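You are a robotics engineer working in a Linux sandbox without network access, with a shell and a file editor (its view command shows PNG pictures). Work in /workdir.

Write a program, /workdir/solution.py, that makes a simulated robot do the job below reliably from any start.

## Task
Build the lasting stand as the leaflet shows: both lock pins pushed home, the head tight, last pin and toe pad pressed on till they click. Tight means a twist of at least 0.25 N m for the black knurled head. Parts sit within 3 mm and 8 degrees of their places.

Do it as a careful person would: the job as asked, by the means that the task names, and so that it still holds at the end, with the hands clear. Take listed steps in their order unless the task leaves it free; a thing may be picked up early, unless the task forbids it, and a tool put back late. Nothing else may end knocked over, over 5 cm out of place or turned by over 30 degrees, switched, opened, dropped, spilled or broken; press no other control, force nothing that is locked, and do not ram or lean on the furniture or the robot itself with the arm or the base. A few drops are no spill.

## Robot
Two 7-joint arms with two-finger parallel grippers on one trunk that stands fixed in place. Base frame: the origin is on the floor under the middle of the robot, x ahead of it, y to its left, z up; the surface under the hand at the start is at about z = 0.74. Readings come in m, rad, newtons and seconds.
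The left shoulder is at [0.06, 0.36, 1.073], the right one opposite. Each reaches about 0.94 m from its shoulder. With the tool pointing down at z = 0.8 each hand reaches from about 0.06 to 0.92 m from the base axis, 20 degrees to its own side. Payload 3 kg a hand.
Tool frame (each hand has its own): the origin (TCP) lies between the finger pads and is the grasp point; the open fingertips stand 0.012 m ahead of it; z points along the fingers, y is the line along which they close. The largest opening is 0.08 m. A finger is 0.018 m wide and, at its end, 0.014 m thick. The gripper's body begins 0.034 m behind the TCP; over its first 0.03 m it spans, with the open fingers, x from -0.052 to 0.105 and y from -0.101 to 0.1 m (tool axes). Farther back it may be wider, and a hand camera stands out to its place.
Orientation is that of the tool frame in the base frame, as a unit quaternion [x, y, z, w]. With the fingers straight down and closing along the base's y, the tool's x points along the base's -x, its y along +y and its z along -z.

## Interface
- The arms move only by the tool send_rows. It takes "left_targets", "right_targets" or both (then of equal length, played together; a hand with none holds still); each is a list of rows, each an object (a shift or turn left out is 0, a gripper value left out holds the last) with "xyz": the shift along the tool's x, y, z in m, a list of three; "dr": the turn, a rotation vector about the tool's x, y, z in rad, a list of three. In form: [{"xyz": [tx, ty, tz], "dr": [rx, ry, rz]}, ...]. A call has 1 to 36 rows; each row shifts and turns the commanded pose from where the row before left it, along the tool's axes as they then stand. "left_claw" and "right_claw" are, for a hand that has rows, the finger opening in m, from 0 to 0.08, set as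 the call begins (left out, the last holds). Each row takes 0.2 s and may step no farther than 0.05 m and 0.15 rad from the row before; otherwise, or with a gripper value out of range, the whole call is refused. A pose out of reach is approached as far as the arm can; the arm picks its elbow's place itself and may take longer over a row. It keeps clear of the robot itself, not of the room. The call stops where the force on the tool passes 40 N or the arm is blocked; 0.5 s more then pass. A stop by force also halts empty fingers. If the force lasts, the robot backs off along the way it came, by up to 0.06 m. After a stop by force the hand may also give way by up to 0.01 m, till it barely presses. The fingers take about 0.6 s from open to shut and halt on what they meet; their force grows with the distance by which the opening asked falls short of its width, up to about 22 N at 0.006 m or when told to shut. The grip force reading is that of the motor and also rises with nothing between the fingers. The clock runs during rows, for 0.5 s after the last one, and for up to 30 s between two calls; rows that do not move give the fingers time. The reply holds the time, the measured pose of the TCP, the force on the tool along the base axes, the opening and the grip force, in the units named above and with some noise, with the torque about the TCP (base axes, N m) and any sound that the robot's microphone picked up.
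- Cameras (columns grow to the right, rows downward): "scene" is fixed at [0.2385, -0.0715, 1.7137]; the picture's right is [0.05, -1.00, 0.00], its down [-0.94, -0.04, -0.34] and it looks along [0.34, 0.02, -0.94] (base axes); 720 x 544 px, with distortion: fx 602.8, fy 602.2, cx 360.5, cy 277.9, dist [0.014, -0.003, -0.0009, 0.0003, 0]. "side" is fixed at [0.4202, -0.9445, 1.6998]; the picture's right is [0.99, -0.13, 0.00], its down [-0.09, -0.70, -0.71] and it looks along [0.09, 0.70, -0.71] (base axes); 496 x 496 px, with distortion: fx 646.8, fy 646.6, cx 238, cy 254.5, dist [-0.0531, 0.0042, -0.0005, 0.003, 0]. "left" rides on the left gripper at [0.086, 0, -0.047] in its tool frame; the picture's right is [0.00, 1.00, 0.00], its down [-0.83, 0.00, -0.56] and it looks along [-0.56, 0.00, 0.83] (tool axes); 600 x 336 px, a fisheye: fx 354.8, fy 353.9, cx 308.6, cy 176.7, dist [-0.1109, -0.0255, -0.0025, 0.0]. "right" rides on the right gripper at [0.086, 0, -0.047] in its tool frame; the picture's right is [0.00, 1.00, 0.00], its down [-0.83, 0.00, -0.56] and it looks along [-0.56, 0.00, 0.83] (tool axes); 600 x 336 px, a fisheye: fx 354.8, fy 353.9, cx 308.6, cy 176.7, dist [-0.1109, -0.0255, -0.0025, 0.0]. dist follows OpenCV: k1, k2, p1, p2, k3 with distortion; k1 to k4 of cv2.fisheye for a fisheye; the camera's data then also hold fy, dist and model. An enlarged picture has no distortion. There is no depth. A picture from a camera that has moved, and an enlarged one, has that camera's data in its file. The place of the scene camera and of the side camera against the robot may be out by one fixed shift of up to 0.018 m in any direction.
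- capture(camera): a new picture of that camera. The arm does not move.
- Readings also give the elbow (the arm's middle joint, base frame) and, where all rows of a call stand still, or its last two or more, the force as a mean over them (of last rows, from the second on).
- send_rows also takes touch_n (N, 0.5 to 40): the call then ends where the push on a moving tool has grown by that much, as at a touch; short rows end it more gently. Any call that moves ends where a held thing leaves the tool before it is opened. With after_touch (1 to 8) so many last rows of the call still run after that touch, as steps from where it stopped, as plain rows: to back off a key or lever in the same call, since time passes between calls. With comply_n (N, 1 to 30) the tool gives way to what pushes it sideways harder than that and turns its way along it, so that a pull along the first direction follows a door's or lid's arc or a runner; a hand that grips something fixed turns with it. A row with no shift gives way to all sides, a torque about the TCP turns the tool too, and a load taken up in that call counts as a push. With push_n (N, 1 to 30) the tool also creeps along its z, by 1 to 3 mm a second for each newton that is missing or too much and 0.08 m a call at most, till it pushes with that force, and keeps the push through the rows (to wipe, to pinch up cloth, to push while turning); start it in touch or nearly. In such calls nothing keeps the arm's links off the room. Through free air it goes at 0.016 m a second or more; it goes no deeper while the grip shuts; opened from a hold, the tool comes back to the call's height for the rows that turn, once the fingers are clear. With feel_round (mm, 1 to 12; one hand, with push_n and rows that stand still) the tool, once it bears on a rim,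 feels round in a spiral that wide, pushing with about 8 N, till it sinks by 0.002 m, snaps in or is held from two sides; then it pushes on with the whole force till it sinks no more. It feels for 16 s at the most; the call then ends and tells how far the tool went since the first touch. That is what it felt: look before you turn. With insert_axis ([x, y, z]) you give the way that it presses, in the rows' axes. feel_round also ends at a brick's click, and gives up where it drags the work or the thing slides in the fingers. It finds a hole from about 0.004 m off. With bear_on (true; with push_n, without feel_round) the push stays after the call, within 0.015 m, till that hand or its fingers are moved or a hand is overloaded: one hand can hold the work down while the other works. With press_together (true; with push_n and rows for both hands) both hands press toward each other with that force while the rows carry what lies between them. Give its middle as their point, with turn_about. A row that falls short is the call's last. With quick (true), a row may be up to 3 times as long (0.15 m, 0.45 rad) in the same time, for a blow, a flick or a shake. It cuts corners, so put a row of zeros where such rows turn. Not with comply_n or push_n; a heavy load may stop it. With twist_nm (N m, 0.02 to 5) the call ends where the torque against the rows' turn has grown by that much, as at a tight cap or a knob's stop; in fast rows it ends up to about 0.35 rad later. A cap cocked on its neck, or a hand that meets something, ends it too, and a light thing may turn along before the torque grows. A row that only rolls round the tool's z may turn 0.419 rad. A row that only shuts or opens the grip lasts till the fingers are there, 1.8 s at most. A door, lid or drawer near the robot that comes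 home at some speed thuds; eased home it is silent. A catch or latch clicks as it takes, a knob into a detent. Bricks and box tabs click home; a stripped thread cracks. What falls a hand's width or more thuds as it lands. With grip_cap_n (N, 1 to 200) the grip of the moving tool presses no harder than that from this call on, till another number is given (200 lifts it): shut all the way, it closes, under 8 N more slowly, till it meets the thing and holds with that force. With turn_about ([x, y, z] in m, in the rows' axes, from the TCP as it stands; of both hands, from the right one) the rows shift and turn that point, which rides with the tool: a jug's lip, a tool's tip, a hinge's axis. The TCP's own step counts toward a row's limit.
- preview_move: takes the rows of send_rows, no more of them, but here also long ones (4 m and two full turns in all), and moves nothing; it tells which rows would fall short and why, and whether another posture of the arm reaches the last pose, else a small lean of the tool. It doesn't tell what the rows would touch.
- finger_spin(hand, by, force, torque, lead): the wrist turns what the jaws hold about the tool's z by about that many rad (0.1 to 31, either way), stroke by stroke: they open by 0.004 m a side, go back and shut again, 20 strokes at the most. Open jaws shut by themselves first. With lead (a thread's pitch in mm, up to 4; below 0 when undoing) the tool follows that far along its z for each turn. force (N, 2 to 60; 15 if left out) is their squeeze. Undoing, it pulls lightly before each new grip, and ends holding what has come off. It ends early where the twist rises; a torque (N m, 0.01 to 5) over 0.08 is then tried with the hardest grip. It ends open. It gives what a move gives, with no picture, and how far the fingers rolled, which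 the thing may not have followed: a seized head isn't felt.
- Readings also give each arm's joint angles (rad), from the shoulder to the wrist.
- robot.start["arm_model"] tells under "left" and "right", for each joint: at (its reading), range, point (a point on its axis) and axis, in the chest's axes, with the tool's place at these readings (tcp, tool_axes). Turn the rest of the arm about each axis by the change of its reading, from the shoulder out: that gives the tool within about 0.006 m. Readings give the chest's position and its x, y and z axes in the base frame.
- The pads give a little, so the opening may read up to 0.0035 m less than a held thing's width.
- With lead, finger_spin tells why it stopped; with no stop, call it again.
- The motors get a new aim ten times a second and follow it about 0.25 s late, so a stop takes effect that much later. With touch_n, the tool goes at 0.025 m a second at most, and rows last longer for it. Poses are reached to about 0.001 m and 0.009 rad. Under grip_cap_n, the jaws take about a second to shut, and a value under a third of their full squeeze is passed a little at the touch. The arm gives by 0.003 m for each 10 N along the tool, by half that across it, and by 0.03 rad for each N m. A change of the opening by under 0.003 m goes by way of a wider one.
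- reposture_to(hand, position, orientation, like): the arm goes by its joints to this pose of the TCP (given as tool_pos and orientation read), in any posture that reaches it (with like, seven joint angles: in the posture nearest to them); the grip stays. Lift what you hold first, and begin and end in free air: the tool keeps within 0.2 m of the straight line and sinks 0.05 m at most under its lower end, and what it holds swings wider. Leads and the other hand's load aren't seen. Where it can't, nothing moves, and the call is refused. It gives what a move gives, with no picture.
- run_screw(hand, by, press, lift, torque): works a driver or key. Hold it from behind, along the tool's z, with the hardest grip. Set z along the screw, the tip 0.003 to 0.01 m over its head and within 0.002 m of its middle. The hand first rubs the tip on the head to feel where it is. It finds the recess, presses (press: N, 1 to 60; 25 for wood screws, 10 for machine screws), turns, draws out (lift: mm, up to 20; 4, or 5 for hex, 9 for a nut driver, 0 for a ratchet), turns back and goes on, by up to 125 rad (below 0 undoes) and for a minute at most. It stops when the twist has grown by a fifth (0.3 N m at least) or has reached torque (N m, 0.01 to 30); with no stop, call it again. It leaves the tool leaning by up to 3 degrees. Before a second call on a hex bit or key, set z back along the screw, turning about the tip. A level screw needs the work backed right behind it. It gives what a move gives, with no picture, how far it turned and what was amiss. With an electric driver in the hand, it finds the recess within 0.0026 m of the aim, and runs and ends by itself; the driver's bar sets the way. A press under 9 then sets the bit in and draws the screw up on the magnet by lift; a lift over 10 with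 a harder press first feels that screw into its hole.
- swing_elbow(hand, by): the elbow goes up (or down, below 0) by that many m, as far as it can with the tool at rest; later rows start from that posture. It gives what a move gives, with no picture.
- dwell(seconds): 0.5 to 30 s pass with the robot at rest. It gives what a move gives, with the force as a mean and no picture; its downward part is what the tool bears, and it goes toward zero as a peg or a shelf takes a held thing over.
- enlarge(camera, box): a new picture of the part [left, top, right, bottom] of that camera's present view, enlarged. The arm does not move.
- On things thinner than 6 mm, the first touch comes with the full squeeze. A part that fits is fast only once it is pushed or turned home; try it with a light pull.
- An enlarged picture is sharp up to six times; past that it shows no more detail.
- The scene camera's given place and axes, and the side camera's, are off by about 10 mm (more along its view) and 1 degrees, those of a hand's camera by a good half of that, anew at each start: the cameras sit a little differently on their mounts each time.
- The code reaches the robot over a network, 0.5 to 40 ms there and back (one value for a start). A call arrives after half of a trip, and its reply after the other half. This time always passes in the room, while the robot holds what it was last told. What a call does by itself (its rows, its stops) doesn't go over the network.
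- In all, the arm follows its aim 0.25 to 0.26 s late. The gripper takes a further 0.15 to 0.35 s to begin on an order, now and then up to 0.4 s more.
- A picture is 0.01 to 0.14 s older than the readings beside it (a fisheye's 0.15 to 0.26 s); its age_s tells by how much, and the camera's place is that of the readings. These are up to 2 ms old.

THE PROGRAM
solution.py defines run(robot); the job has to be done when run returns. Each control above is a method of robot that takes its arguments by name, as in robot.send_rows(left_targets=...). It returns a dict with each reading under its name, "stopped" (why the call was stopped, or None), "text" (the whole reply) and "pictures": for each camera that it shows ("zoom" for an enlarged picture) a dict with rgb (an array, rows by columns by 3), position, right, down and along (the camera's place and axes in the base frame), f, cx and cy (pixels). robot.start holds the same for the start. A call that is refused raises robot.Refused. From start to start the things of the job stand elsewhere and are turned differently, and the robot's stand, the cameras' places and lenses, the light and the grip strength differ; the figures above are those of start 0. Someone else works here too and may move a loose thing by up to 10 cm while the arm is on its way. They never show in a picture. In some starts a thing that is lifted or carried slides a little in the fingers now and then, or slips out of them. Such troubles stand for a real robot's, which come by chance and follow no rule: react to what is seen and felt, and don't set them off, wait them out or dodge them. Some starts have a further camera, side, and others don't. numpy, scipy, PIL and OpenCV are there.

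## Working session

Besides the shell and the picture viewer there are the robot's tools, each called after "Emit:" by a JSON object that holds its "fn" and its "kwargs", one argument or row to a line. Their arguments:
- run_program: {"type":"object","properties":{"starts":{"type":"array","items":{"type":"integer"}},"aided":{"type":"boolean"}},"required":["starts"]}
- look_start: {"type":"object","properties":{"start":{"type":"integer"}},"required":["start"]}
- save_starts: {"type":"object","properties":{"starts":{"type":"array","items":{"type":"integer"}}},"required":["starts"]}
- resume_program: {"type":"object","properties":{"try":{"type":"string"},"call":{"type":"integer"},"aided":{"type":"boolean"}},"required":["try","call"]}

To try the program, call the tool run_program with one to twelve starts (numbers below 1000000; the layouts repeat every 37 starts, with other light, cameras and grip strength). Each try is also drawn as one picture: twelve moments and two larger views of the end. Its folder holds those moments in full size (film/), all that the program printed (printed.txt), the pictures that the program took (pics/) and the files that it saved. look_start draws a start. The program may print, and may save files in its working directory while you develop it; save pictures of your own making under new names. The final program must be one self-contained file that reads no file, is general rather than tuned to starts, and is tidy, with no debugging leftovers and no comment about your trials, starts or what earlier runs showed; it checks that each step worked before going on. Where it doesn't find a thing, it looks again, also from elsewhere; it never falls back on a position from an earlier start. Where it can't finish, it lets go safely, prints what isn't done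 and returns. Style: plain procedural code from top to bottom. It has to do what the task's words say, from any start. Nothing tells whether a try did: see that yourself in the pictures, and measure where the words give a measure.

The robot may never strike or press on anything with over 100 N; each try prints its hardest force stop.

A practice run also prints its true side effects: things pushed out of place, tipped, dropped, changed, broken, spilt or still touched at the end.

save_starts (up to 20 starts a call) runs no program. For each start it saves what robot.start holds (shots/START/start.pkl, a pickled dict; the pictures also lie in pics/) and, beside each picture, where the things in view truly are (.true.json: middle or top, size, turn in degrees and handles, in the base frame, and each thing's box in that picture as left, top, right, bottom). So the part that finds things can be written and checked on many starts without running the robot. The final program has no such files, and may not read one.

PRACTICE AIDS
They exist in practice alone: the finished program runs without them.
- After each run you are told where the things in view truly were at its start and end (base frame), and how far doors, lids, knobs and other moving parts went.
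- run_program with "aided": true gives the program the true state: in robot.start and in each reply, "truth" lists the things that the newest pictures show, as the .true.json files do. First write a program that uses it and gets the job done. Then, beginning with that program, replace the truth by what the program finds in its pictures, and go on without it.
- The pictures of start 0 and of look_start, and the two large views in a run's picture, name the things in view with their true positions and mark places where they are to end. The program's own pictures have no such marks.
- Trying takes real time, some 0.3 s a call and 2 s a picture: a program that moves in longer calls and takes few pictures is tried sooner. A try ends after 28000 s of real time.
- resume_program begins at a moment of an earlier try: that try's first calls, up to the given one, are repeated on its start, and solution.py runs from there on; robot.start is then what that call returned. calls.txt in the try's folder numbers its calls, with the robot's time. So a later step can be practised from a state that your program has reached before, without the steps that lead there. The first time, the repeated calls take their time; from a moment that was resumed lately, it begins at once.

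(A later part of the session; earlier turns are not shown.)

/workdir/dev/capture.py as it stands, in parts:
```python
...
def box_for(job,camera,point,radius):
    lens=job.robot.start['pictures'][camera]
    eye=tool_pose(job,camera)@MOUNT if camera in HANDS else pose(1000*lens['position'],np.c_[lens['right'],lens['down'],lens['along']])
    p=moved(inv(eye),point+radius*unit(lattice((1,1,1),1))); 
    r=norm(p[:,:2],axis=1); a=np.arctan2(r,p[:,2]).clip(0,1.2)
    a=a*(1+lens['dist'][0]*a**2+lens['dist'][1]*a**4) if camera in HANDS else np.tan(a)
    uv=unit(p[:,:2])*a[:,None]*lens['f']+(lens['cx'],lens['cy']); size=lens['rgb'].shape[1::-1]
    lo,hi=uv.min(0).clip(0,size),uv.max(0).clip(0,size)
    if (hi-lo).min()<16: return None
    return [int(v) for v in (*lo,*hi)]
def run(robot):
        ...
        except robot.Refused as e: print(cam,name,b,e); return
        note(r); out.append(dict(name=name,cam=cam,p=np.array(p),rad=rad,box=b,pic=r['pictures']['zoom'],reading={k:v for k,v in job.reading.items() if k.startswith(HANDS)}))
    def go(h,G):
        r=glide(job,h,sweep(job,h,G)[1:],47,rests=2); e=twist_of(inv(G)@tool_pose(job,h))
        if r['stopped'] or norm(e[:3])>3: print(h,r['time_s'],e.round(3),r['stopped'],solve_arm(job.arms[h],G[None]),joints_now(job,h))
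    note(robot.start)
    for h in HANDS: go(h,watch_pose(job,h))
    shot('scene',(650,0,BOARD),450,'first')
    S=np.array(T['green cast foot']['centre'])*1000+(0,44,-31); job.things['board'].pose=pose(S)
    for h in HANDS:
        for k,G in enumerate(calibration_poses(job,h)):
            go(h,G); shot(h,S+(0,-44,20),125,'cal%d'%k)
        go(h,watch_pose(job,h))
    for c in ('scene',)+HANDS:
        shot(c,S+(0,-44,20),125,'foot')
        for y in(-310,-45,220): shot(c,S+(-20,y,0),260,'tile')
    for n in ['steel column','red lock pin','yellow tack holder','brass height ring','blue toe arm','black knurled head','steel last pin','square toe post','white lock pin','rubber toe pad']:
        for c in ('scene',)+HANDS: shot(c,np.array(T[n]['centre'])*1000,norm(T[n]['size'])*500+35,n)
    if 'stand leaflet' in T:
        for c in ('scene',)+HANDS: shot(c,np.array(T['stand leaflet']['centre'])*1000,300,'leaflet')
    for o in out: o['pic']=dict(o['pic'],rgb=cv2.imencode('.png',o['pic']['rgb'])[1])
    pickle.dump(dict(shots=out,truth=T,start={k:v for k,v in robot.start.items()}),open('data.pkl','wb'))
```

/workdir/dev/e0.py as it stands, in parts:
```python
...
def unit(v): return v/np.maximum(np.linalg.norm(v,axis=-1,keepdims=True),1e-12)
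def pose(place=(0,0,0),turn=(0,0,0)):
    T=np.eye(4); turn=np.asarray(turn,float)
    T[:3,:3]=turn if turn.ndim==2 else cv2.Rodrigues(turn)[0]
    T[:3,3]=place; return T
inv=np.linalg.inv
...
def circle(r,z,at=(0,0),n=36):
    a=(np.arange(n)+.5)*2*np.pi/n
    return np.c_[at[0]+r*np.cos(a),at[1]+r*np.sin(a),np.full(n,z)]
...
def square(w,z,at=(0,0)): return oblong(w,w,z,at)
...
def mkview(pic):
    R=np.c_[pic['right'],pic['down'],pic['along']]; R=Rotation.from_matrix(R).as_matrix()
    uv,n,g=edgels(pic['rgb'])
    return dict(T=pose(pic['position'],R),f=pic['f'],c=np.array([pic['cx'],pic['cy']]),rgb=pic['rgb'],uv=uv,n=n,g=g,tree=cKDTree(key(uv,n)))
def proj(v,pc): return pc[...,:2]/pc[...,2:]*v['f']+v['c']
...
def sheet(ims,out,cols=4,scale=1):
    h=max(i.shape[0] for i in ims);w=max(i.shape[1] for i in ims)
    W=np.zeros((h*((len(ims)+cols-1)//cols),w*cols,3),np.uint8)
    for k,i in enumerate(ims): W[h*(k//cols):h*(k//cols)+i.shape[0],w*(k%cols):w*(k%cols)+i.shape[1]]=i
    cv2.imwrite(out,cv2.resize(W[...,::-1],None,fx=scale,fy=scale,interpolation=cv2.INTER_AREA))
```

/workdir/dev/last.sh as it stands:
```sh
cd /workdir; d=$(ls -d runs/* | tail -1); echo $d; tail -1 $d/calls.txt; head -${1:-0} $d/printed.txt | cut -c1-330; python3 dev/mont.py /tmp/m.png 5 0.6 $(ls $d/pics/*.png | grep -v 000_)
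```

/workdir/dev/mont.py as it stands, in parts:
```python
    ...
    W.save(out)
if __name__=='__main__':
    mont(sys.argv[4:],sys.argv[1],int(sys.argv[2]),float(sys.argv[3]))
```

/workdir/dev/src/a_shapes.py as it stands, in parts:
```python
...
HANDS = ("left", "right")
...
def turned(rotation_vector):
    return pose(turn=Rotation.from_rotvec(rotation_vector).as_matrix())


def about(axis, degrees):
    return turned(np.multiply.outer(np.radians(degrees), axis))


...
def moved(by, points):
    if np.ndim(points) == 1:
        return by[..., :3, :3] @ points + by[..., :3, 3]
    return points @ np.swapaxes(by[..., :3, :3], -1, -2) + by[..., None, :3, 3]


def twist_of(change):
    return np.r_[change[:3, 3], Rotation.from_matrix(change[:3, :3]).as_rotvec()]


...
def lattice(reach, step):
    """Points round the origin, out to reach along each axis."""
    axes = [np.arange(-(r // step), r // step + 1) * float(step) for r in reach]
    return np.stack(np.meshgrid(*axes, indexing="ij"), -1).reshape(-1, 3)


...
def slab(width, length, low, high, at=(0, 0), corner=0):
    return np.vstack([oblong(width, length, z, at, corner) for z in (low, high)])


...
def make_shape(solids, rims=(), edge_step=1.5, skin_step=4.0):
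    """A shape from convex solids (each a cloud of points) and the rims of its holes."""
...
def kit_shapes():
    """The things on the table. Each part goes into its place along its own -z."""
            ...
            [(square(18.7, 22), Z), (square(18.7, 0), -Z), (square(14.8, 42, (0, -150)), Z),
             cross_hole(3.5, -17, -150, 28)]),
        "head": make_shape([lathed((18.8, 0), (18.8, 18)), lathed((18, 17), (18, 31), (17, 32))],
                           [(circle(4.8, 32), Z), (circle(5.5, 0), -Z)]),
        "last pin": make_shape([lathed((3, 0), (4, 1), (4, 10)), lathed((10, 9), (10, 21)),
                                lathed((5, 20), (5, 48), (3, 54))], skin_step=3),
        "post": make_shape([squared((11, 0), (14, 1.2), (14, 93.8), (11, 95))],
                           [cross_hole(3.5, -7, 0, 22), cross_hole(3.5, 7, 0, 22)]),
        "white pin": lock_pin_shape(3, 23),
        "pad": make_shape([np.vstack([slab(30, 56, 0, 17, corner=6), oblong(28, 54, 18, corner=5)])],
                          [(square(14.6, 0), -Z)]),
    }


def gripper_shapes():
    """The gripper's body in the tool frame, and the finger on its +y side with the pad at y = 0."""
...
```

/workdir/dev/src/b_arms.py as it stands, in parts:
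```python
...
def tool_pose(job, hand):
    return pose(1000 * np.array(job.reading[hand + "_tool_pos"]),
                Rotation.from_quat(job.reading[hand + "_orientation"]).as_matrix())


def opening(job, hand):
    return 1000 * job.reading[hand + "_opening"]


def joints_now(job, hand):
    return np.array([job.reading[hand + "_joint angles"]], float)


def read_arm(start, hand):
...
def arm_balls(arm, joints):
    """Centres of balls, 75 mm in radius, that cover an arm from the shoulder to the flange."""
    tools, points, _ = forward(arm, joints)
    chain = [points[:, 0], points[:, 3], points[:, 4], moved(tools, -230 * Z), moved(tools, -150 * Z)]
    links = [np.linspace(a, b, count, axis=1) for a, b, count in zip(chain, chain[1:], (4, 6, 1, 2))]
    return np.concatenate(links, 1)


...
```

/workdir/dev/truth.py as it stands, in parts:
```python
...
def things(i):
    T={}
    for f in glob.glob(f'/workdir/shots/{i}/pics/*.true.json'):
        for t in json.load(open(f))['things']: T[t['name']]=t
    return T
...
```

```bash
cd /workdir/dev && cat > src/c_seeing.py <<'EOF'


# ---------------------------------------------------------------- pictures

HAND_CAMERA = pose((85.8, 0, -47.4), np.transpose([[0, 1, 0], [-0.8268, 0, -0.5625], [-0.5625, 0, 0.8268]]))
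EDGE_DIRECTIONS = 8


def camera_pose(picture):
    axes = np.c_[picture["right"], picture["down"], picture["along"]]
    return pose(1000 * np.array(picture["position"]), Rotation.from_matrix(axes).as_matrix())


def eye_of(view):
    return view.carrier @ view.mount.pose @ view.pose


def to_pixels(view, points):
    """Pixels of points that are given in the camera's frame."""
    return points[..., :2] / np.maximum(points[..., 2:], 1) * view.f + view.centre


def picture_box(lens, eye, point, radius):
    """The box in a camera's whole picture round a ball, or None if it is out of sight."""
    points = moved(inv(eye), point + radius * unit(lattice((1, 1, 1), 1)))
    angle = np.minimum(np.arctan2(norm(points[:, :2], axis=1), points[:, 2]), 1.2)
    if lens.get("model") == "fisheye":
        spread = angle * (1 + lens["dist"][0] * angle ** 2 + lens["dist"][1] * angle ** 4)
    else:
        spread = np.tan(angle)
    pixels = unit(points[:, :2]) * spread[:, None] * lens["f"] + (lens["cx"], lens["cy"])
    pixels = np.clip(pixels, 0, lens["rgb"].shape[1::-1]).astype(int)
    return [*pixels.min(0).tolist(), *pixels.max(0).tolist()] if np.ptp(pixels, axis=0).min() >= 20 else None


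def find_edges(rgb):
    """Edge points of a picture to a fraction of a pixel, and their normals."""
    image = cv2.GaussianBlur(np.log(rgb.astype(np.float32) + 25), (0, 0), 1)
    across, down = cv2.Scharr(image, -1, 1, 0, scale=1 / 32), cv2.Scharr(image, -1, 0, 1, scale=1 / 32)
    products = [cv2.transform(p, np.full((1, 3), 1 / 3)) for p in (across * across, across * down, down * down)]
    strength = np.sqrt(products[0] + products[2])
    aa, ad, dd = (cv2.GaussianBlur(p, (0, 0), 1) for p in products)
    angle = np.arctan2(2 * ad, aa - dd) / 2
    normal = np.dstack([np.cos(angle), np.sin(angle)])
    pixels = np.dstack(np.indices(strength.shape, np.float32)[::-1])
    far_a, near_a, near_b, far_b = (cv2.remap(strength, pixels + k * normal, None, cv2.INTER_LINEAR, borderValue=1)
                                    for k in (-3, -1, 1, 3))
    peak = (strength > near_a) & (strength >= near_b) & (strength - np.minimum(far_a, far_b) > 0.012)
    offset = (near_a - near_b)[peak] / (near_a + near_b - 2 * strength - 1e-9)[peak] / 2
    return pixels[peak] + np.clip(offset, -1, 1)[:, None] * normal[peak], normal[peak]


def edge_keys(pixels, normals, weight):
    """Coordinates in which edge points are near when both their places and their directions are."""
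    return np.c_[pixels, weight * (normals[:, 0] ** 2 - normals[:, 1] ** 2), weight * 2 * normals.prod(1)]


def resampled(view, grain):
    """The view with pixels that are at least grain wide at the point looked at, and its edges."""
    scale = min(1.0, view.grain / grain)
    view = Record(**vars(view))
    view.rgb = cv2.resize(view.rgb, None, fx=scale, fy=scale, interpolation=cv2.INTER_AREA)
    view.f, view.centre, view.grain = view.f * scale, (view.centre + 0.5) * scale - 0.5, view.grain / scale
    view.edges, view.normals = find_edges(view.rgb)
    view.tree = cKDTree(edge_keys(view.edges, view.normals, 6))
    return view


def gripper_pieces(job, hand):
    tool, out = tool_pose(job, hand), pose(Y * opening(job, hand) / 2)
    return [Record(shape=job.body, pose=tool), Record(shape=job.finger, pose=tool @ out),
            Record(shape=job.finger, pose=tool @ about(Z, 180) @ out)]


def look(job, cameras, point, radius):
    """Enlarged views of a ball from those of the cameras that have it in sight."""
    views = []
    balls = np.vstack([arm_balls(job.arms[hand], joints_now(job, hand))[0] for hand in HANDS])
    for camera in cameras:
        carrier = tool_pose(job, camera) if camera in HANDS else pose()
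        eye = carrier @ job.mounts[camera].pose
        box = picture_box(job.robot.start["pictures"][camera], eye, point, radius)
        behind_arm = camera not in HANDS and norm(np.cross(balls - point, unit(eye[:3, 3] - point)), axis=1).min() < 60
        if box is None or behind_arm:
            continue
        picture = job.robot.enlarge(camera=camera, box=box)["pictures"]["zoom"]
        view = Record(camera=camera, carrier=carrier, mount=job.mounts[camera], pose=pose(), rgb=picture["rgb"],
                      f=picture["f"], centre=np.array([picture["cx"], picture["cy"]]) - HALF,
                      grain=max(moved(inv(eye), point)[2], 50) / picture["f"],
                      grippers=[piece for hand in HANDS for piece in gripper_pieces(job, hand)])
        views.append(resampled(view, 0.25))
    return [view for view in views if len(view.edges)]


# ---------------------------------------------------------------- fitting shapes to edges

def hidden(points, eye, shape):
    """Which points a shape hides from the eye; all in the shape's frame."""
    result = np.zeros(len(points), bool)
    for planes in shape.planes:
        start, end = points @ planes[:, :3].T + planes[:, 3] + 0.1, planes[:, :3] @ eye + planes[:, 3] + 0.1
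        crossing = start / (start - end + 1e-12)
        result |= np.where(start > end, crossing, 0).max(1, initial=0) < np.where(start > end, 1, crossing).min(1, initial=1)
    return result


def outline(shape, eye):
    """The numbers of the edge points that are drawn as edges for an eye, if nothing hides them."""
    first, second = (np.einsum("ij,ij->i", eye - shape.points, normals) > 0 for normals in shape.faces)
    return np.flatnonzero((first != second) | (first & shape.sharp))


def in_sight(view, points, blockers):
    eye = eye_of(view)
    pixels = to_pixels(view, moved(inv(eye), points))
    seen = np.all((pixels > 3) & (pixels < np.array(view.rgb.shape[1::-1]) - 4), 1)
    rays = unit(points - eye[:3, 3])
    for blocker in view.grippers + blockers:
        toward = moved(blocker.pose, blocker.shape.middle) - eye[:3, 3]
        near = seen & (toward @ toward - (rays @ toward) ** 2 < blocker.shape.radius ** 2)
        if near.any():
            back = inv(blocker.pose)
            seen[near] = ~hidden(moved(back, points[near]), moved(back, eye[:3, 3]), blocker.shape)
    return seen


def known_things(job):
    return [thing for thing in job.things.values() if thing.pose is not None]


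def visible_edges(job, view, thing):
    numbers = outline(thing.shape, (inv(thing.pose) @ eye_of(view))[:3, 3])
    return numbers[in_sight(view, moved(thing.pose, thing.shape.points[numbers]), known_things(job))]


def match_edges(view, thing, numbers):
    """For edge points of a thing: their places, the direction across each, how far along that direction
    the picture's nearest like edge lies, how unlike it is in all, and the length that each stands for."""
    eye = eye_of(view)
    relative = inv(eye) @ thing.pose
    points = moved(relative, thing.shape.points[numbers])
    pixels = to_pixels(view, points)
    across = np.cross(unit(points), thing.shape.along[numbers] @ relative[:3, :3].T)
    normals = unit(across[:, :2])
    distance, nearest = view.tree.query(edge_keys(pixels, normals, 6))
    size = points[:, 2] / view.f * norm(unit(across)[:, :2], axis=1)
    miss = np.sum((view.edges[nearest] - pixels) * normals, 1) * size
    return (moved(eye, points), unit(across) @ eye[:3, :3].T, miss,
            np.maximum(np.abs(miss), (distance - 2) * size), thing.shape.length[numbers] * norm(across, axis=1))


def unknown(owner, shift, degrees, pivot=np.eye(4), prior=None):
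    """A pose to be fitted, with how far it may lie from its prior, along and about the pivot's axes."""
    return Record(owner=owner, pivot=pivot, prior=owner.pose if prior is None else prior,
                  spread=np.r_[np.broadcast_to(shift, 3), np.radians(np.broadcast_to(degrees, 3))])


def wobble(view):
    return unknown(view, *((0.15, 0.06) if view.camera in HANDS else (0.3, 0.02)), prior=pose())


def adjust(job, views, things, unknowns, widths=(2.5, 1.5, 1, 0.7, 0.5, 0.4)):
    """Fits the unknown poses (of things, views and camera mounts) so that the things' edges fall on the
    pictures' edges. Edges count as long as they are within about the width of each round."""
    for round_number, width in enumerate(np.repeat(widths, 2)):
        if round_number % 6 == 0:
            pairs = [(view, thing, visible_edges(job, view, thing)) for view in views for thing in things]
        firmness = np.concatenate([u.spread for u in unknowns]) ** -2
        matrix = np.diag(firmness)
        pull = -firmness * np.concatenate([twist_of(inv(u.prior @ u.pivot) @ u.owner.pose @ u.pivot) for u in unknowns])
        for view, thing, numbers in pairs:
            points, across, miss, unlike, length = match_edges(view, thing, numbers)
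            weight = length / (1 + (unlike / max(width, view.grain)) ** 2) ** 2 / (0.3 + view.grain ** 2)
            slopes = np.zeros((len(points), len(pull)))
            chain = (thing, thing.pose, 1), (view, eye_of(view), -1), (view.mount, view.carrier @ view.mount.pose, -1)
            for k, u in enumerate(unknowns):
                for owner, frame, sign in chain:
                    if owner is u.owner:
                        frame = frame @ u.pivot
                        way = sign * across @ frame[:3, :3]
                        slopes[:, 6 * k:6 * k + 6] = np.c_[way, np.cross(moved(inv(frame), points), way)]
            matrix += slopes.T * weight @ slopes
            pull += slopes.T * weight @ miss
        for u, step in zip(unknowns, np.linalg.solve(matrix, pull).reshape(-1, 6)):
            u.owner.pose = u.owner.pose @ u.pivot @ pose(step[:3]) @ turned(step[3:]) @ inv(u.pivot)


def edge_support(job, views, thing):
    """For each view, the length of the thing's edges that it shows and the length that it should show."""
    rows = []
    for view in views:
        *_, unlike, length = match_edges(view, thing, visible_edges(job, view, thing))
        rows.append((length @ np.exp(-(unlike / max(0.9, 1.5 * view.grain)) ** 2), length.sum()))
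    return np.reshape(rows, (-1, 2)).T
HALF=0.0
EOF
cat > off.py <<'EOF'
import glob,pickle,sys,time,types,os
import numpy as np,cv2
np.set_printoptions(precision=2,suppress=True,linewidth=170)
def build():
    return ''.join(open(f).read() for f in sorted(glob.glob('/workdir/dev/src/*.py')))
open('/tmp/sol.py','w').write(build()); sys.path.insert(0,'/tmp')
import sol
from sol import *
from e0 import sheet
NAMES={'steel column':'column','red lock pin':'red pin','yellow tack holder':'holder','brass height ring':'ring','blue toe arm':'arm','black knurled head':'head','steel last pin':'last pin','square toe post':'post','white lock pin':'white pin','rubber toe pad':'pad','green cast foot':'foot','stand leaflet':'leaflet'}
SETS=sorted(glob.glob('/workdir/runs/*/data.pkl'))
def load(f):
    d=pickle.load(open(f,'rb'))
    for s in d['shots']: s['pic']['rgb']=cv2.imdecode(s['pic']['rgb'],1); s['name']=NAMES.get(s['name'],s['name'])
    d['truth']={NAMES.get(k,k):v for k,v in d['truth'].items()}; d['id']=f.split('start')[1].split('/')[0]
    d['S']=np.array(d['truth']['foot']['centre'])*1000+(0,44,-31)
    return d
def view_of(job,s):
    job.reading.update(s['reading']); old=job.robot.enlarge; job.robot.enlarge=lambda **k:dict(pictures=dict(zoom=s['pic']))
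    v=look(job,[s['cam']],s['p'].astype(float),s['rad']); job.robot.enlarge=old
    return v
def views_of(job,d,name,cam=None): return [v for s in d['shots'] if s['name'].startswith(name) and cam in(None,s['cam']) for v in view_of(job,s)]
def draw(job,v,things,size=500,text=''):
    k=size/max(v.rgb.shape); im=cv2.resize(v.rgb,None,fx=k,fy=k,interpolation=cv2.INTER_CUBIC)
    for t in things:
        p,a,m,u,l=match_edges(v,t,visible_edges(job,v,t)); px=to_pixels(v,moved(inv(eye_of(v)),p))
        for q,e in zip(px,u): cv2.circle(im,tuple(np.round(((q+.5)*k-.5)*16).astype(int)),6,(0,255,0) if e<max(.6,v.grain) else (255,0,255),-1,cv2.LINE_AA,4)
    cv2.putText(im,text,(3,14),0,.5,(255,255,0),1)
    return im
EOF
cat > t1.py <<'EOF'
from off import *
K=kit_shapes(); B,Fi=gripper_shapes()
def mkjob(d):
    st=d['start']
    job=Record(robot=Record(start=st,enlarge=None),reading=dict(st),overviews={},arms={h:read_arm(st,h) for h in HANDS},body=B,finger=Fi,things={n:Record(name=n,shape=s,pose=None) for n,s in K.items()},mounts={h:Record(pose=HAND_CAMERA) for h in HANDS})
    job.mounts['scene']=Record(pose=camera_pose(st['pictures']['scene'])); return job
def cal(job,d):
    foot=job.things['foot']; foot.pose=pose(d['S']+(1,-1,0)); board=job.things['board']
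    V=views_of(job,d,'cal')+views_of(job,d,'foot')
    for v in V:
        c=resampled(v,2); best=None
        for o in (lattice((30,30,0),15) if v.camera=='scene' else lattice((8,8,0),8)):
            c.pose=pose(o); adjust(job,[c],[foot],[unknown(c,(10,10,3),.1)],(8,5,3,2)); s=edge_support(job,[c],foot)[0][0]
            if best is None or s>best[0]: best=(s,c.pose)
        v.pose=best[1]; adjust(job,[v],[foot],[unknown(v,10,.6)])
    U=[unknown(foot,(30,30,.3),(.01,.01,10))]+[unknown(job.mounts[h],5,.5) for h in HANDS]+[unknown(job.mounts['scene'],15,1)]
    adjust(job,V,[foot],U+[wobble(v) for v in V],(1,1,.7,.5))
    board.pose=foot.pose; U+=[unknown(board,(3,3,.3),(.01,.01,1))]
    V+=views_of(job,d,'tile','scene')
    adjust(job,V,[foot,board],U+[wobble(v) for v in V],(1.5,1,.7,.5))
    return V
if __name__=='__main__':
  for sol.HALF in (0,.5):
    E=[];W=[];M={}
    for f in SETS:
        d=load(f); job=mkjob(d); t=time.time(); V=cal(job,d); foot=job.things['foot']
        e=twist_of(inv(pose(d['S']))@foot.pose)*[1,1,1,1e3,1e3,1e3]; E.append(e); s=edge_support(job,V,foot); W.append([twist_of(v.pose)*[1,1,1,1e3,1e3,1e3] for v in V])
        print(d['id'],e[[0,1,2,5]],twist_of(inv(pose(d['S']))@job.things['board'].pose)[:3],(s[0]/(s[1]+1))[:9],'%.1f'%(time.time()-t))
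        M[d['id']]=({k:m.pose for k,m in job.mounts.items()},foot.pose,job.things['board'].pose)
    print(np.mean(E,0),np.std(E,0)); print(np.sqrt(np.mean(np.square(W),0))[[0,1,2,6,7,8,9]])
    pickle.dump(M,open('cal%d.pkl'%(sol.HALF*2),'wb'))
  sheet([draw(job,v,[foot,job.things['board']]) for v in V],'/tmp/m.png',4)
EOF
export OMP_NUM_THREADS=1 OPENBLAS_NUM_THREADS=1; python3 t1.py
```

```text
34 [ 3.58 -4.5  -0.32 19.59] [ 3.24 -4.23  0.33] [0.08 0.08 0.12 0.25 0.3  0.13 0.93 0.06 0.36] 2.7
35 [0.05 0.38 0.04 0.92] [-0.21  0.21  0.16] [0.93 0.91 0.93 0.88 0.94 0.93 0.91 0.87 0.91] 2.8
10 [ 0.14  0.24 -0.18  2.21] [-0.17  0.    0.07] [0.94 0.92 0.94 0.84 0.93 0.91 0.94 0.83 0.91] 2.8
12 [-0.33  0.21  0.21  2.64] [-0.6   1.03  0.14] [0.17 0.21 0.29 0.93 0.92 0.89 0.9  0.3  0.9 ] 2.6
18 [ 0.11  0.32 -0.01  1.79] [ 0.04  0.37 -0.05] [0.19 0.29 0.28 0.92 0.93 0.87 0.92 0.12 0.87] 2.8
22 [ 0.31  0.62 -0.17 -0.54] [-0.11  0.37  0.25] [0.62 0.58 0.59 0.9  0.92 0.93 0.94 0.44 0.91] 2.8
26 [-2.89  1.4   0.23 18.12] [-3.03  1.4  -0.16] [0.17 0.18 0.36 0.41 0.37 0.15 0.91 0.26 0.19] 2.4
27 [-0.    0.04 -0.25  3.91] [-0.26 -0.39  0.1 ] [0.19 0.09 0.09 0.88 0.94 0.9  0.95 0.14 0.89] 2.7
31 [0.14 0.42 0.14 3.33] [-0.    0.43  0.16] [0.31 0.2  0.34 0.92 0.93 0.93 0.91 0.16 0.89] 2.6
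5 [ 0.31  0.06  0.17 -0.39] [0.2  0.45 0.18] [0.43 0.39 0.37 0.88 0.93 0.89 0.92 0.32 0.87] 2.6
6 [ 0.21  0.66 -0.32  4.6 ] [-0.21  0.28  0.25] [0.26 0.17 0.22 0.9  0.93 0.93 0.92 0.18 0.86] 2.7
9 [ 0.17  0.57  0.09 -0.43] [0.09 0.54 0.33] [0.94 0.9  0.92 0.22 0.09 0.18 0.92 0.91 0.06] 3.0
[ 0.15  0.03 -0.03  0.07  0.04  4.65] [1.33 1.41 0.2  0.06 0.06 6.56]
[[0.06 0.03 0.09 0.85 1.1  1.89]
 [0.08 0.07 0.07 1.02 1.   0.78]
 [0.04 0.09 0.04 0.62 0.69 1.22]
 [0.07 0.07 0.3  0.12 0.09 0.15]
 [0.06 0.06 0.03 0.81 0.8  0.87]
 [0.05 0.05 0.07 1.3  1.23 1.1 ]
 [0.1  0.12 0.24 0.18 0.24 0.13]]
34 [ 3.6  -4.52 -0.28 19.52] [ 3.29 -4.24  0.29] [0.08 0.07 0.13 0.22 0.32 0.14 0.93 0.06 0.39] 2.6
35 [0.03 0.37 0.01 1.09] [-0.23  0.18  0.15] [0.93 0.92 0.93 0.88 0.94 0.93 0.91 0.87 0.91] 2.9
10 [ 0.11  0.23 -0.22  2.29] [-0.21  0.03  0.06] [0.94 0.92 0.94 0.84 0.93 0.91 0.94 0.83 0.91] 2.8
12 [-0.27  0.19  0.19  3.03] [-0.55  0.88  0.12] [0.16 0.18 0.28 0.93 0.92 0.89 0.9  0.31 0.9 ] 2.7
18 [ 0.09  0.39 -0.07  2.06] [ 0.01  0.43 -0.06] [0.19 0.28 0.28 0.92 0.94 0.87 0.92 0.11 0.87] 2.9
22 [ 0.31  0.65 -0.2  -0.38] [-0.14  0.43  0.26] [0.56 0.52 0.57 0.9  0.92 0.93 0.94 0.45 0.91] 2.3
26 [-3.15  1.52 -0.01 22.91] [-3.27  1.64  0.06] [0.13 0.16 0.32 0.27 0.31 0.15 0.91 0.25 0.21] 2.6
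27 [-0.05  0.04 -0.27  4.07] [-0.3  -0.37  0.08] [0.2  0.12 0.09 0.88 0.94 0.9  0.95 0.12 0.89] 2.6
31 [0.13 0.42 0.11 3.46] [0.   0.43 0.14] [0.33 0.21 0.36 0.92 0.94 0.93 0.91 0.16 0.89] 2.7
5 [0.34 0.02 0.06 0.18] [ 0.24  0.17 -0.04] [0.41 0.38 0.34 0.88 0.93 0.89 0.92 0.33 0.88] 2.8
6 [ 0.18  0.65 -0.35  5.29] [-0.23  0.26  0.26] [0.24 0.16 0.21 0.9  0.93 0.93 0.92 0.19 0.86] 2.7
9 [ 0.13  0.57  0.06 -0.36] [0.05 0.56 0.31] [0.94 0.9  0.92 0.21 0.1  0.21 0.91 0.91 0.07] 2.6
[ 0.12  0.04 -0.08  0.07  0.04  5.26] [1.39 1.43 0.17 0.06 0.06 7.36]
[[0.05 0.03 0.09 0.8  1.11 1.86]
 [0.07 0.07 0.08 0.79 0.98 0.88]
 [0.04 0.09 0.03 0.89 0.59 1.15]
 [0.04 0.05 0.31 0.04 0.04 0.16]
 [0.06 0.06 0.03 0.84 0.79 0.89]
 [0.05 0.05 0.06 1.12 1.06 1.25]
 [0.09 0.11 0.23 0.17 0.25 0.12]]
```

View /tmp/m.png

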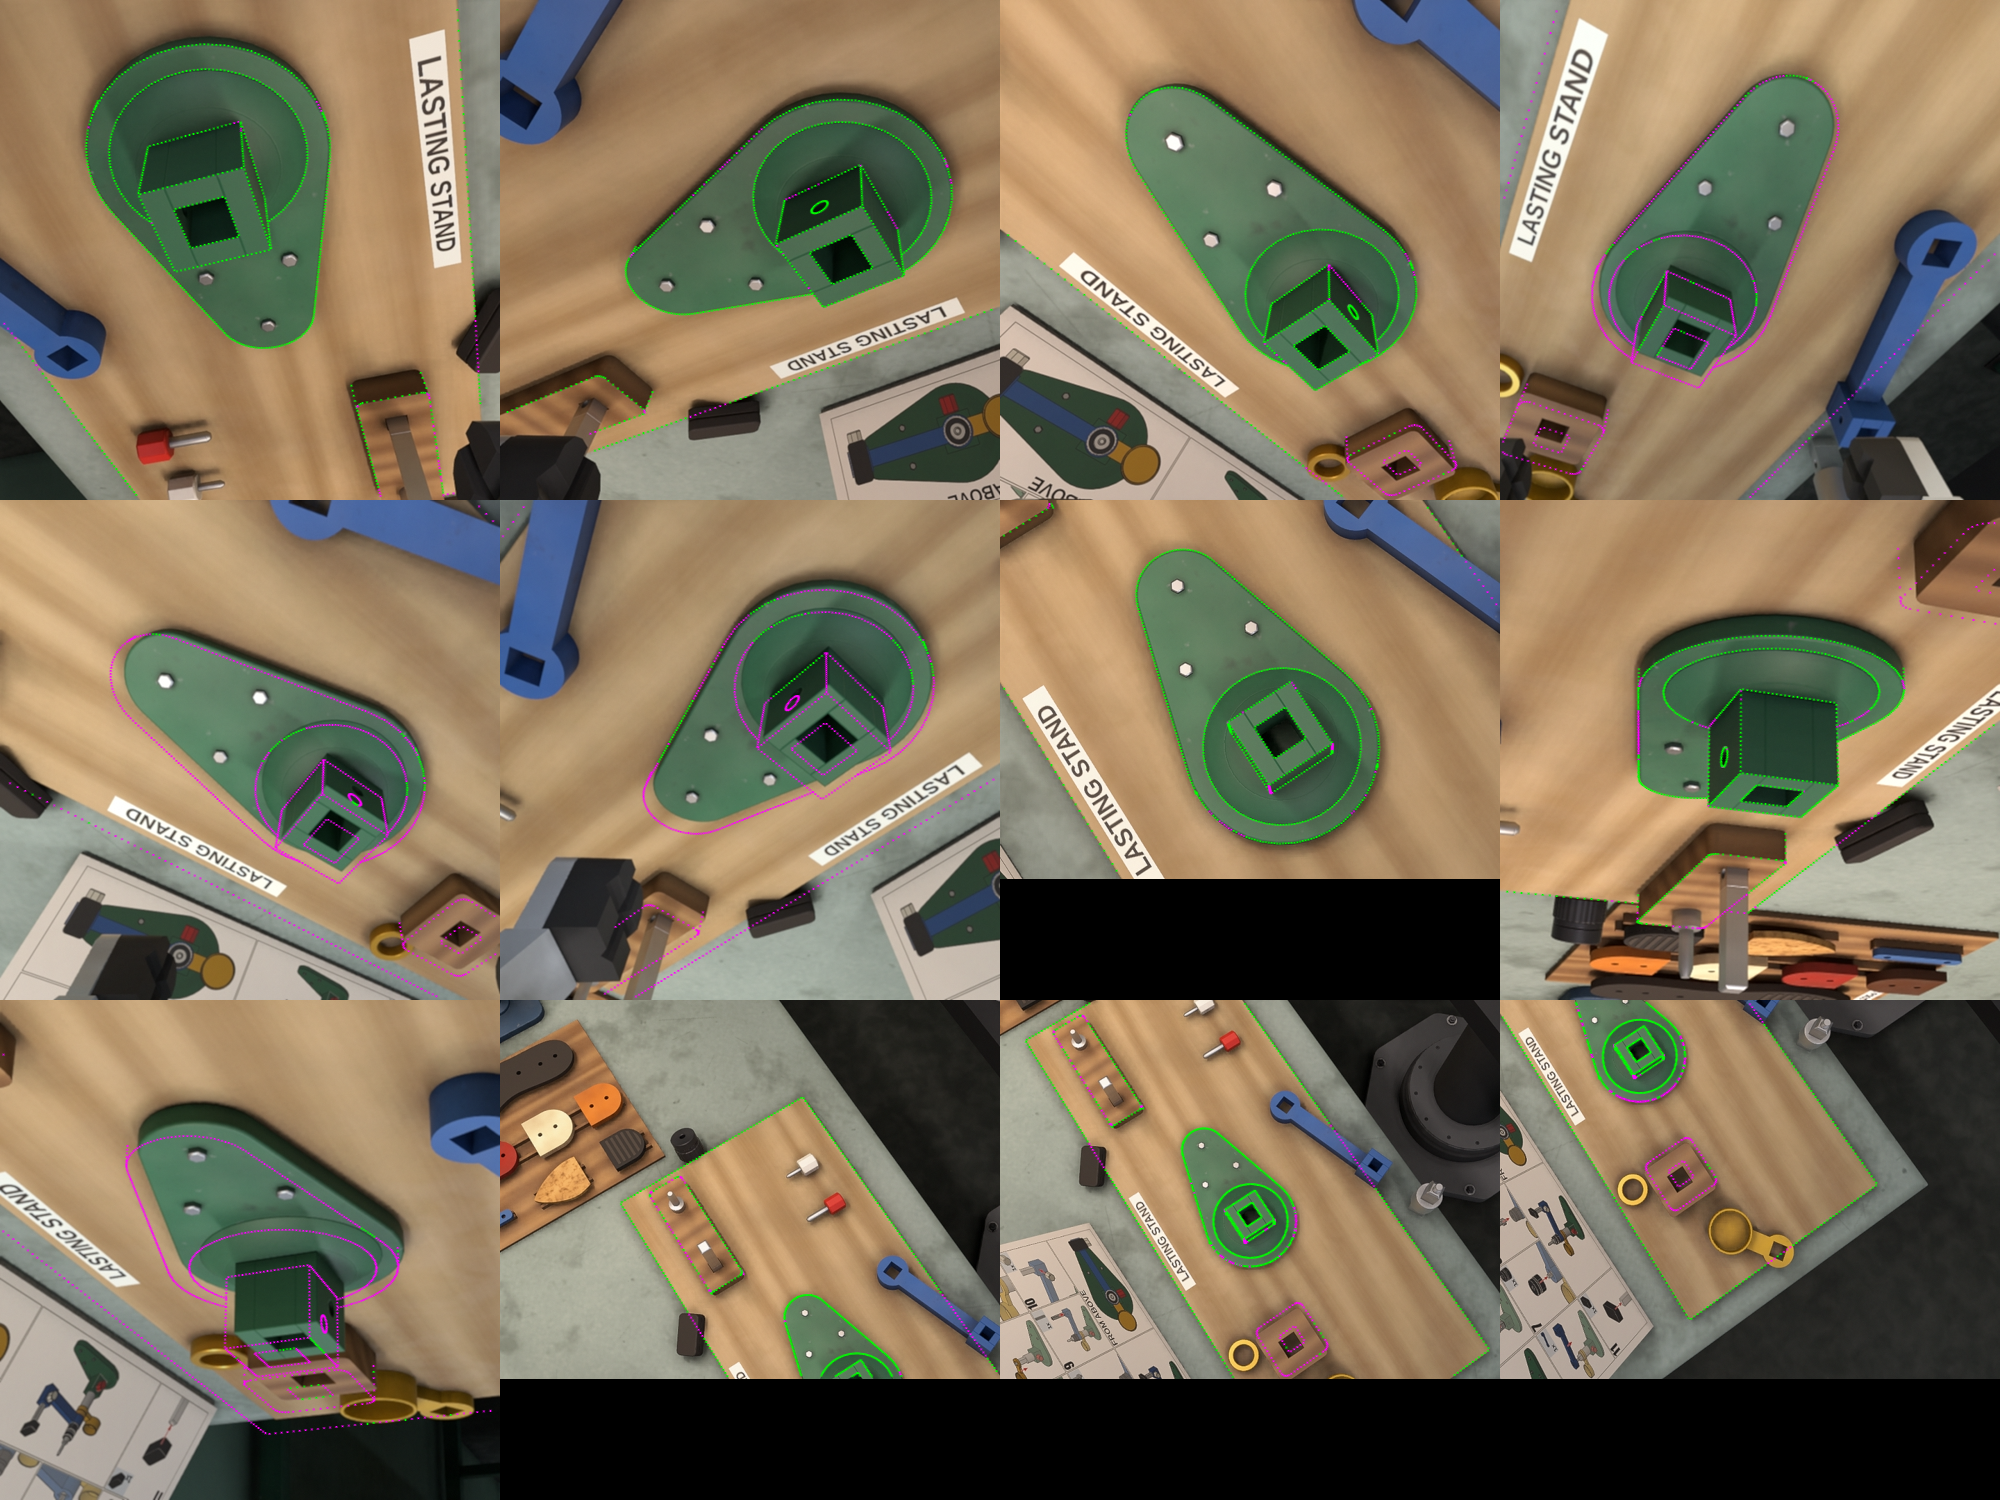

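```bash
cd /workdir/dev && export OMP_NUM_THREADS=1 OPENBLAS_NUM_THREADS=1; cat > t2.py <<'EOF'
from t1 import *
for f in SETS[:1]+SETS[6:7]+SETS[-1:]:
    d=load(f); job=mkjob(d)
    foot=job.things['foot']; foot.pose=pose(d['S'])
    V=views_of(job,d,'cal')+views_of(job,d,'foot')
    for v in V:
        c=resampled(v,2); best=None
        for o in (lattice((30,30,0),15) if v.camera=='scene' else lattice((8,8,0),8)):
            c.pose=pose(o); adjust(job,[c],[foot],[unknown(c,(10,10,3),.1)],(8,5,3,2)); s=edge_support(job,[c],foot)[0][0]
            if best is None or s>best[0]: best=(s,c.pose)
        v.pose=best[1]; adjust(job,[v],[foot],[unknown(v,10,.6)]); s=edge_support(job,[v],foot)
        print(v.camera,twist_of(v.pose)*[1,1,1,1e3,1e3,1e3],s[0]/s[1])
EOF
python3 t2.py
```

```text
left [-0.  0.  0.  0. -0.  0.] [0.18]
left [ 0. -0. -0.  0.  0. -0.] [0.22]
left [-4.98 -1.67 -1.57 -6.31  8.32  5.44] [0.42]
right [ 2.9  -1.12 -0.14 -1.73  0.98 -1.06] [0.58]
right [ 0.58 -0.45  0.09 -0.69  0.35  2.46] [0.36]
right [ 8.  0. -0. -0.  0. -0.] [0.34]
scene [-10.16   6.51  12.14  -6.52 -12.49  19.56] [0.94]
left [  9.03 -18.84   5.11 -16.26   3.88  14.73] [0.17]
right [ 17.5   12.51  -1.79  14.81 -17.37  15.5 ] [0.49]
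left [-4.65  1.47  3.54 -1.93  0.18  0.19] [0.66]
left [-5.04  0.97 -0.02 -0.03 -0.95  0.19] [0.93]
left [-3.95  0.09 -0.27 -3.22 -4.01 -1.81] [0.93]
right [-8. -0.  0.  0.  0.  0.] [0.54]
right [-8.  0.  0.  0. -0.  0.] [0.52]
right [-7.96 -0.    0.32 -2.73  0.42 -2.96] [0.62]
scene [-6.94  7.3  21.84 -2.69 -6.65 11.32] [0.92]
left [-5.18  0.59  2.86  0.82  0.12  0.33] [0.72]
right [-8.  0.  0. -0. -0. -0.] [0.27]
left [ 3.34 -1.39 13.32 -4.84  4.52 -1.54] [0.95]
left [ 2.2  -2.26 13.19 -7.24  8.01 -0.66] [0.87]
left [ 3.2  -3.14 13.23 -9.54  5.73 -1.67] [0.88]
right [ 2.12 -0.73 -0.84 -0.53  0.39  1.45] [0.25]
right [-8. -0. -0.  0. -0. -0.] [0.3]
right [ 0.  0. -0. -0.  0.  0.] [0.26]
scene [-0.67  1.18 -7.48  1.33  5.5  13.36] [0.92]
left [ 4.54 -1.83 12.95 -4.44  5.39  2.5 ] [0.87]
right [-8.  0.  0. -0. -0. -0.] [0.12]
```

```bash
cd /workdir/dev && export OMP_NUM_THREADS=1 OPENBLAS_NUM_THREADS=1; python3 - <<'EOF'
s=open('src/c_seeing.py').read()
s=s.replace("for piece in gripper_pieces(job, hand)])","for piece in gripper_pieces(job, hand)[hand == camera:]])")
open('src/c_seeing.py','w').write(s)
s=open('t1.py').read()
s=s.replace("(10,10,3),.1)","10,.1)").replace("job.mounts[h],5,.5","job.mounts[h],6,.5")
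open('t1.py','w').write(s)
EOF
python3 t1.py; cat > t3.py <<'EOF'
from t1 import *
sol.HALF=.5
C=pickle.load(open('cal1.pkl','rb'))
def setup(f):
    d=load(f); job=mkjob(d); m,job.things['foot'].pose,job.things['board'].pose=C[d['id']]
    for k in m: job.mounts[k].pose=m[k]
    return d,job
def shapefit(build,par,cases,widths=(6,4,3,2,1,1,.7,.5),free=None):
    par=dict(par)
    for w in widths:
        m=build(**par); dP=[]; ky=lambda m:np.c_[m.points,(m.faces[0]+m.faces[1])*10,np.abs(m.along)*10]
        for n in par:
            m2=build(**{**par,n:par[n]+.004}); j=cKDTree(ky(m2)).query(ky(m))[1]; q=(m2.points[j]-m.points)/.004
            q-=m.along*(q*m.along).sum(1,keepdims=True); q[norm(q,axis=1)>5]=0; dP.append(q)
        A=np.eye(len(par))*3.;b=np.zeros(len(par))
        for job,V,t in cases:
            t.shape=m
            if free: adjust(job,V,[t],[unknown(t,*free)]+[wobble(v) for v in V],(w,))
            for v in V:
                i=visible_edges(job,v,t); p,a,miss,u,l=match_edges(v,t,i); wt=l/(1+(u/max(w,v.grain))**2)**2
                J=np.array([(q[i]@t.pose[:3,:3].T*a).sum(1) for q in dP]); A+=J*wt@J.T; b+=J*wt@miss
        for n,s in zip(list(par),np.linalg.solve(A,b)): par[n]+=s
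    print({k:round(float(v),2) for k,v in par.items()}); return par
if __name__=='__main__':
    D=[setup(f) for f in SETS[2:8]]
    def board(w=300,l=720,x=-20,y=-45,rw=50,rl=170,rh=20,rx=65,ry=-300,rc=5.5,bw=70,bl=70,bh=25,bx=40,by=156,bc=8,hw=24):
        return make_shape([slab(w,l,-14,0,(x,y)),slab(rw,rl,-1,rh,(rx,ry),rc),slab(bw,bl,-1,bh,(bx,by),bc)],[(square(hw,bh,(bx,by)),Z)],4.37,50)
    import inspect
    dfl=lambda f:{k:v.default for k,v in inspect.signature(f).parameters.items()}
    cases=[(job,views_of(job,d,'cal')+views_of(job,d,'tile')+views_of(job,d,'post')+views_of(job,d,'ring'),job.things['board']) for d,job in D]
    shapefit(board,dfl(board),cases)
    ims=[]
    for f in SETS[1:5]:
        d,job=setup(f); t=job.things['leaflet']; T=d['truth']['leaflet']; t.pose=pose(np.array(T['centre'])*1000-Z*133)@about(Z,T['yaw']+90)
        ims+=[draw(job,v,[t]) for v in views_of(job,d,'leaflet')]
    sheet(ims,'/tmp/m.png',4)
EOF
python3 t3.py
```

```text
34 [ 0.06  0.35 -0.06  0.18] [-0.14  0.26  0.15] [0.91 0.9  0.91 0.88 0.93 0.93 0.93 0.69 0.89] 2.4
35 [0.05 0.38 0.03 0.88] [-0.21  0.21  0.15] [0.93 0.91 0.93 0.88 0.94 0.93 0.91 0.87 0.91] 2.3
10 [ 0.14  0.24 -0.19  2.21] [-0.17  0.    0.07] [0.94 0.92 0.94 0.84 0.93 0.91 0.94 0.83 0.91] 2.1
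12 [ 0.14  0.4  -0.05  0.95] [-0.02  0.68  0.05] [0.93 0.91 0.91 0.92 0.91 0.91 0.88 0.84 0.93] 1.9
18 [ 0.12  0.39 -0.18  1.83] [-0.06  0.02  0.13] [0.94 0.91 0.91 0.92 0.94 0.91 0.92 0.9  0.9 ] 2.0
22 [ 0.22  0.51 -0.06  1.57] [-0.03  0.17  0.21] [0.93 0.92 0.93 0.9  0.92 0.93 0.94 0.9  0.91] 2.2
26 [ 0.21  0.54 -0.21  0.18] [ 0.11  0.47 -0.11] [0.94 0.92 0.91 0.92 0.94 0.91 0.92 0.84 0.92] 2.4
27 [ 0.03  0.07 -0.26  1.5 ] [-0.2  -0.35  0.09] [0.91 0.9  0.91 0.88 0.94 0.9  0.95 0.89 0.89] 2.4
31 [ 0.14  0.44 -0.04  1.98] [-0.01  0.22  0.11] [0.93 0.92 0.92 0.92 0.93 0.93 0.91 0.9  0.93] 2.2
5 [ 0.34  0.31 -0.04  0.29] [0.25 0.16 0.04] [0.93 0.91 0.93 0.9  0.93 0.9  0.92 0.84 0.9 ] 2.3
6 [ 0.06  0.34 -0.23  3.39] [-0.24 -0.22  0.13] [0.92 0.92 0.92 0.9  0.93 0.93 0.92 0.83 0.87] 2.3
9 [0.2  0.5  0.08 1.21] [0.05 0.48 0.44] [0.94 0.9  0.92 0.92 0.9  0.88 0.91 0.9  0.86] 2.5
[ 0.14  0.37 -0.1   0.1   0.12  1.35] [0.09 0.12 0.1  0.07 0.05 0.91]
[[0.13 0.07 0.11 1.29 1.47 1.05]
 [0.08 0.1  0.08 0.9  0.93 0.48]
 [0.06 0.12 0.07 0.74 0.63 1.53]
 [0.07 0.08 0.32 0.12 0.08 0.12]
 [0.07 0.1  0.04 0.6  0.75 1.06]
 [0.05 0.06 0.08 1.47 1.34 1.58]
 [0.11 0.11 0.27 0.16 0.22 0.15]]
34 [ 0.04  0.34 -0.1   0.32] [-0.18  0.29  0.13] [0.91 0.9  0.91 0.88 0.93 0.93 0.93 0.69 0.89] 2.3
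35 [0.03 0.37 0.   1.02] [-0.22  0.2   0.14] [0.93 0.92 0.93 0.88 0.94 0.93 0.91 0.87 0.91] 2.5
10 [ 0.11  0.23 -0.23  2.29] [-0.21  0.03  0.05] [0.94 0.92 0.94 0.84 0.93 0.91 0.94 0.83 0.91] 2.4
12 [ 0.12  0.4  -0.1   0.88] [-0.04  0.71  0.02] [0.93 0.92 0.91 0.93 0.91 0.91 0.88 0.85 0.93] 2.4
18 [ 0.09  0.39 -0.22  1.87] [-0.1   0.02  0.09] [0.94 0.91 0.92 0.92 0.94 0.91 0.92 0.9  0.9 ] 2.4
22 [ 0.19  0.49 -0.09  1.71] [-0.07  0.16  0.19] [0.93 0.92 0.93 0.9  0.93 0.93 0.94 0.9  0.91] 2.5
26 [ 0.18  0.54 -0.25  0.26] [ 0.07  0.48 -0.15] [0.94 0.92 0.92 0.92 0.94 0.91 0.91 0.86 0.92] 2.4
27 [-0.02  0.08 -0.3   1.63] [-0.27 -0.33  0.07] [0.92 0.9  0.91 0.88 0.94 0.9  0.95 0.89 0.89] 2.5
31 [ 0.12  0.44 -0.08  1.96] [-0.03  0.25  0.07] [0.93 0.92 0.92 0.92 0.93 0.93 0.91 0.9  0.93] 2.5
5 [ 0.31  0.31 -0.09  0.38] [0.22 0.16 0.  ] [0.93 0.91 0.93 0.91 0.93 0.91 0.92 0.84 0.91] 2.4
6 [ 0.05  0.32 -0.27  3.57] [-0.26 -0.24  0.12] [0.92 0.92 0.93 0.9  0.93 0.93 0.92 0.83 0.87] 2.3
9 [0.17 0.5  0.03 1.35] [0.03 0.49 0.4 ] [0.94 0.9  0.92 0.92 0.9  0.88 0.91 0.9  0.86] 2.4
[ 0.12  0.37 -0.14  0.1   0.11  1.44] [0.09 0.12 0.1  0.07 0.05 0.92]
[[0.13 0.06 0.11 1.23 1.49 1.  ]
 [0.08 0.09 0.08 0.78 0.86 0.49]
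 [0.07 0.1  0.07 0.59 0.58 1.47]
 [0.04 0.06 0.32 0.05 0.05 0.12]
 [0.07 0.09 0.04 0.52 0.85 1.08]
 [0.05 0.07 0.08 1.27 1.14 1.68]
 [0.09 0.1  0.24 0.14 0.23 0.14]]
{'w': 299.95, 'l': 721.03, 'x': -20.09, 'y': -44.72, 'rw': 50.2, 'rl': 170.24, 'rh': 20.18, 'rx': 65.16, 'ry': -300.5, 'rc': 6.4, 'bw': 70.28, 'bl': 72.39, 'bh': 24.57, 'bx': 45.51, 'by': 162.91, 'bc': 9.07, 'hw': 23.82}
```

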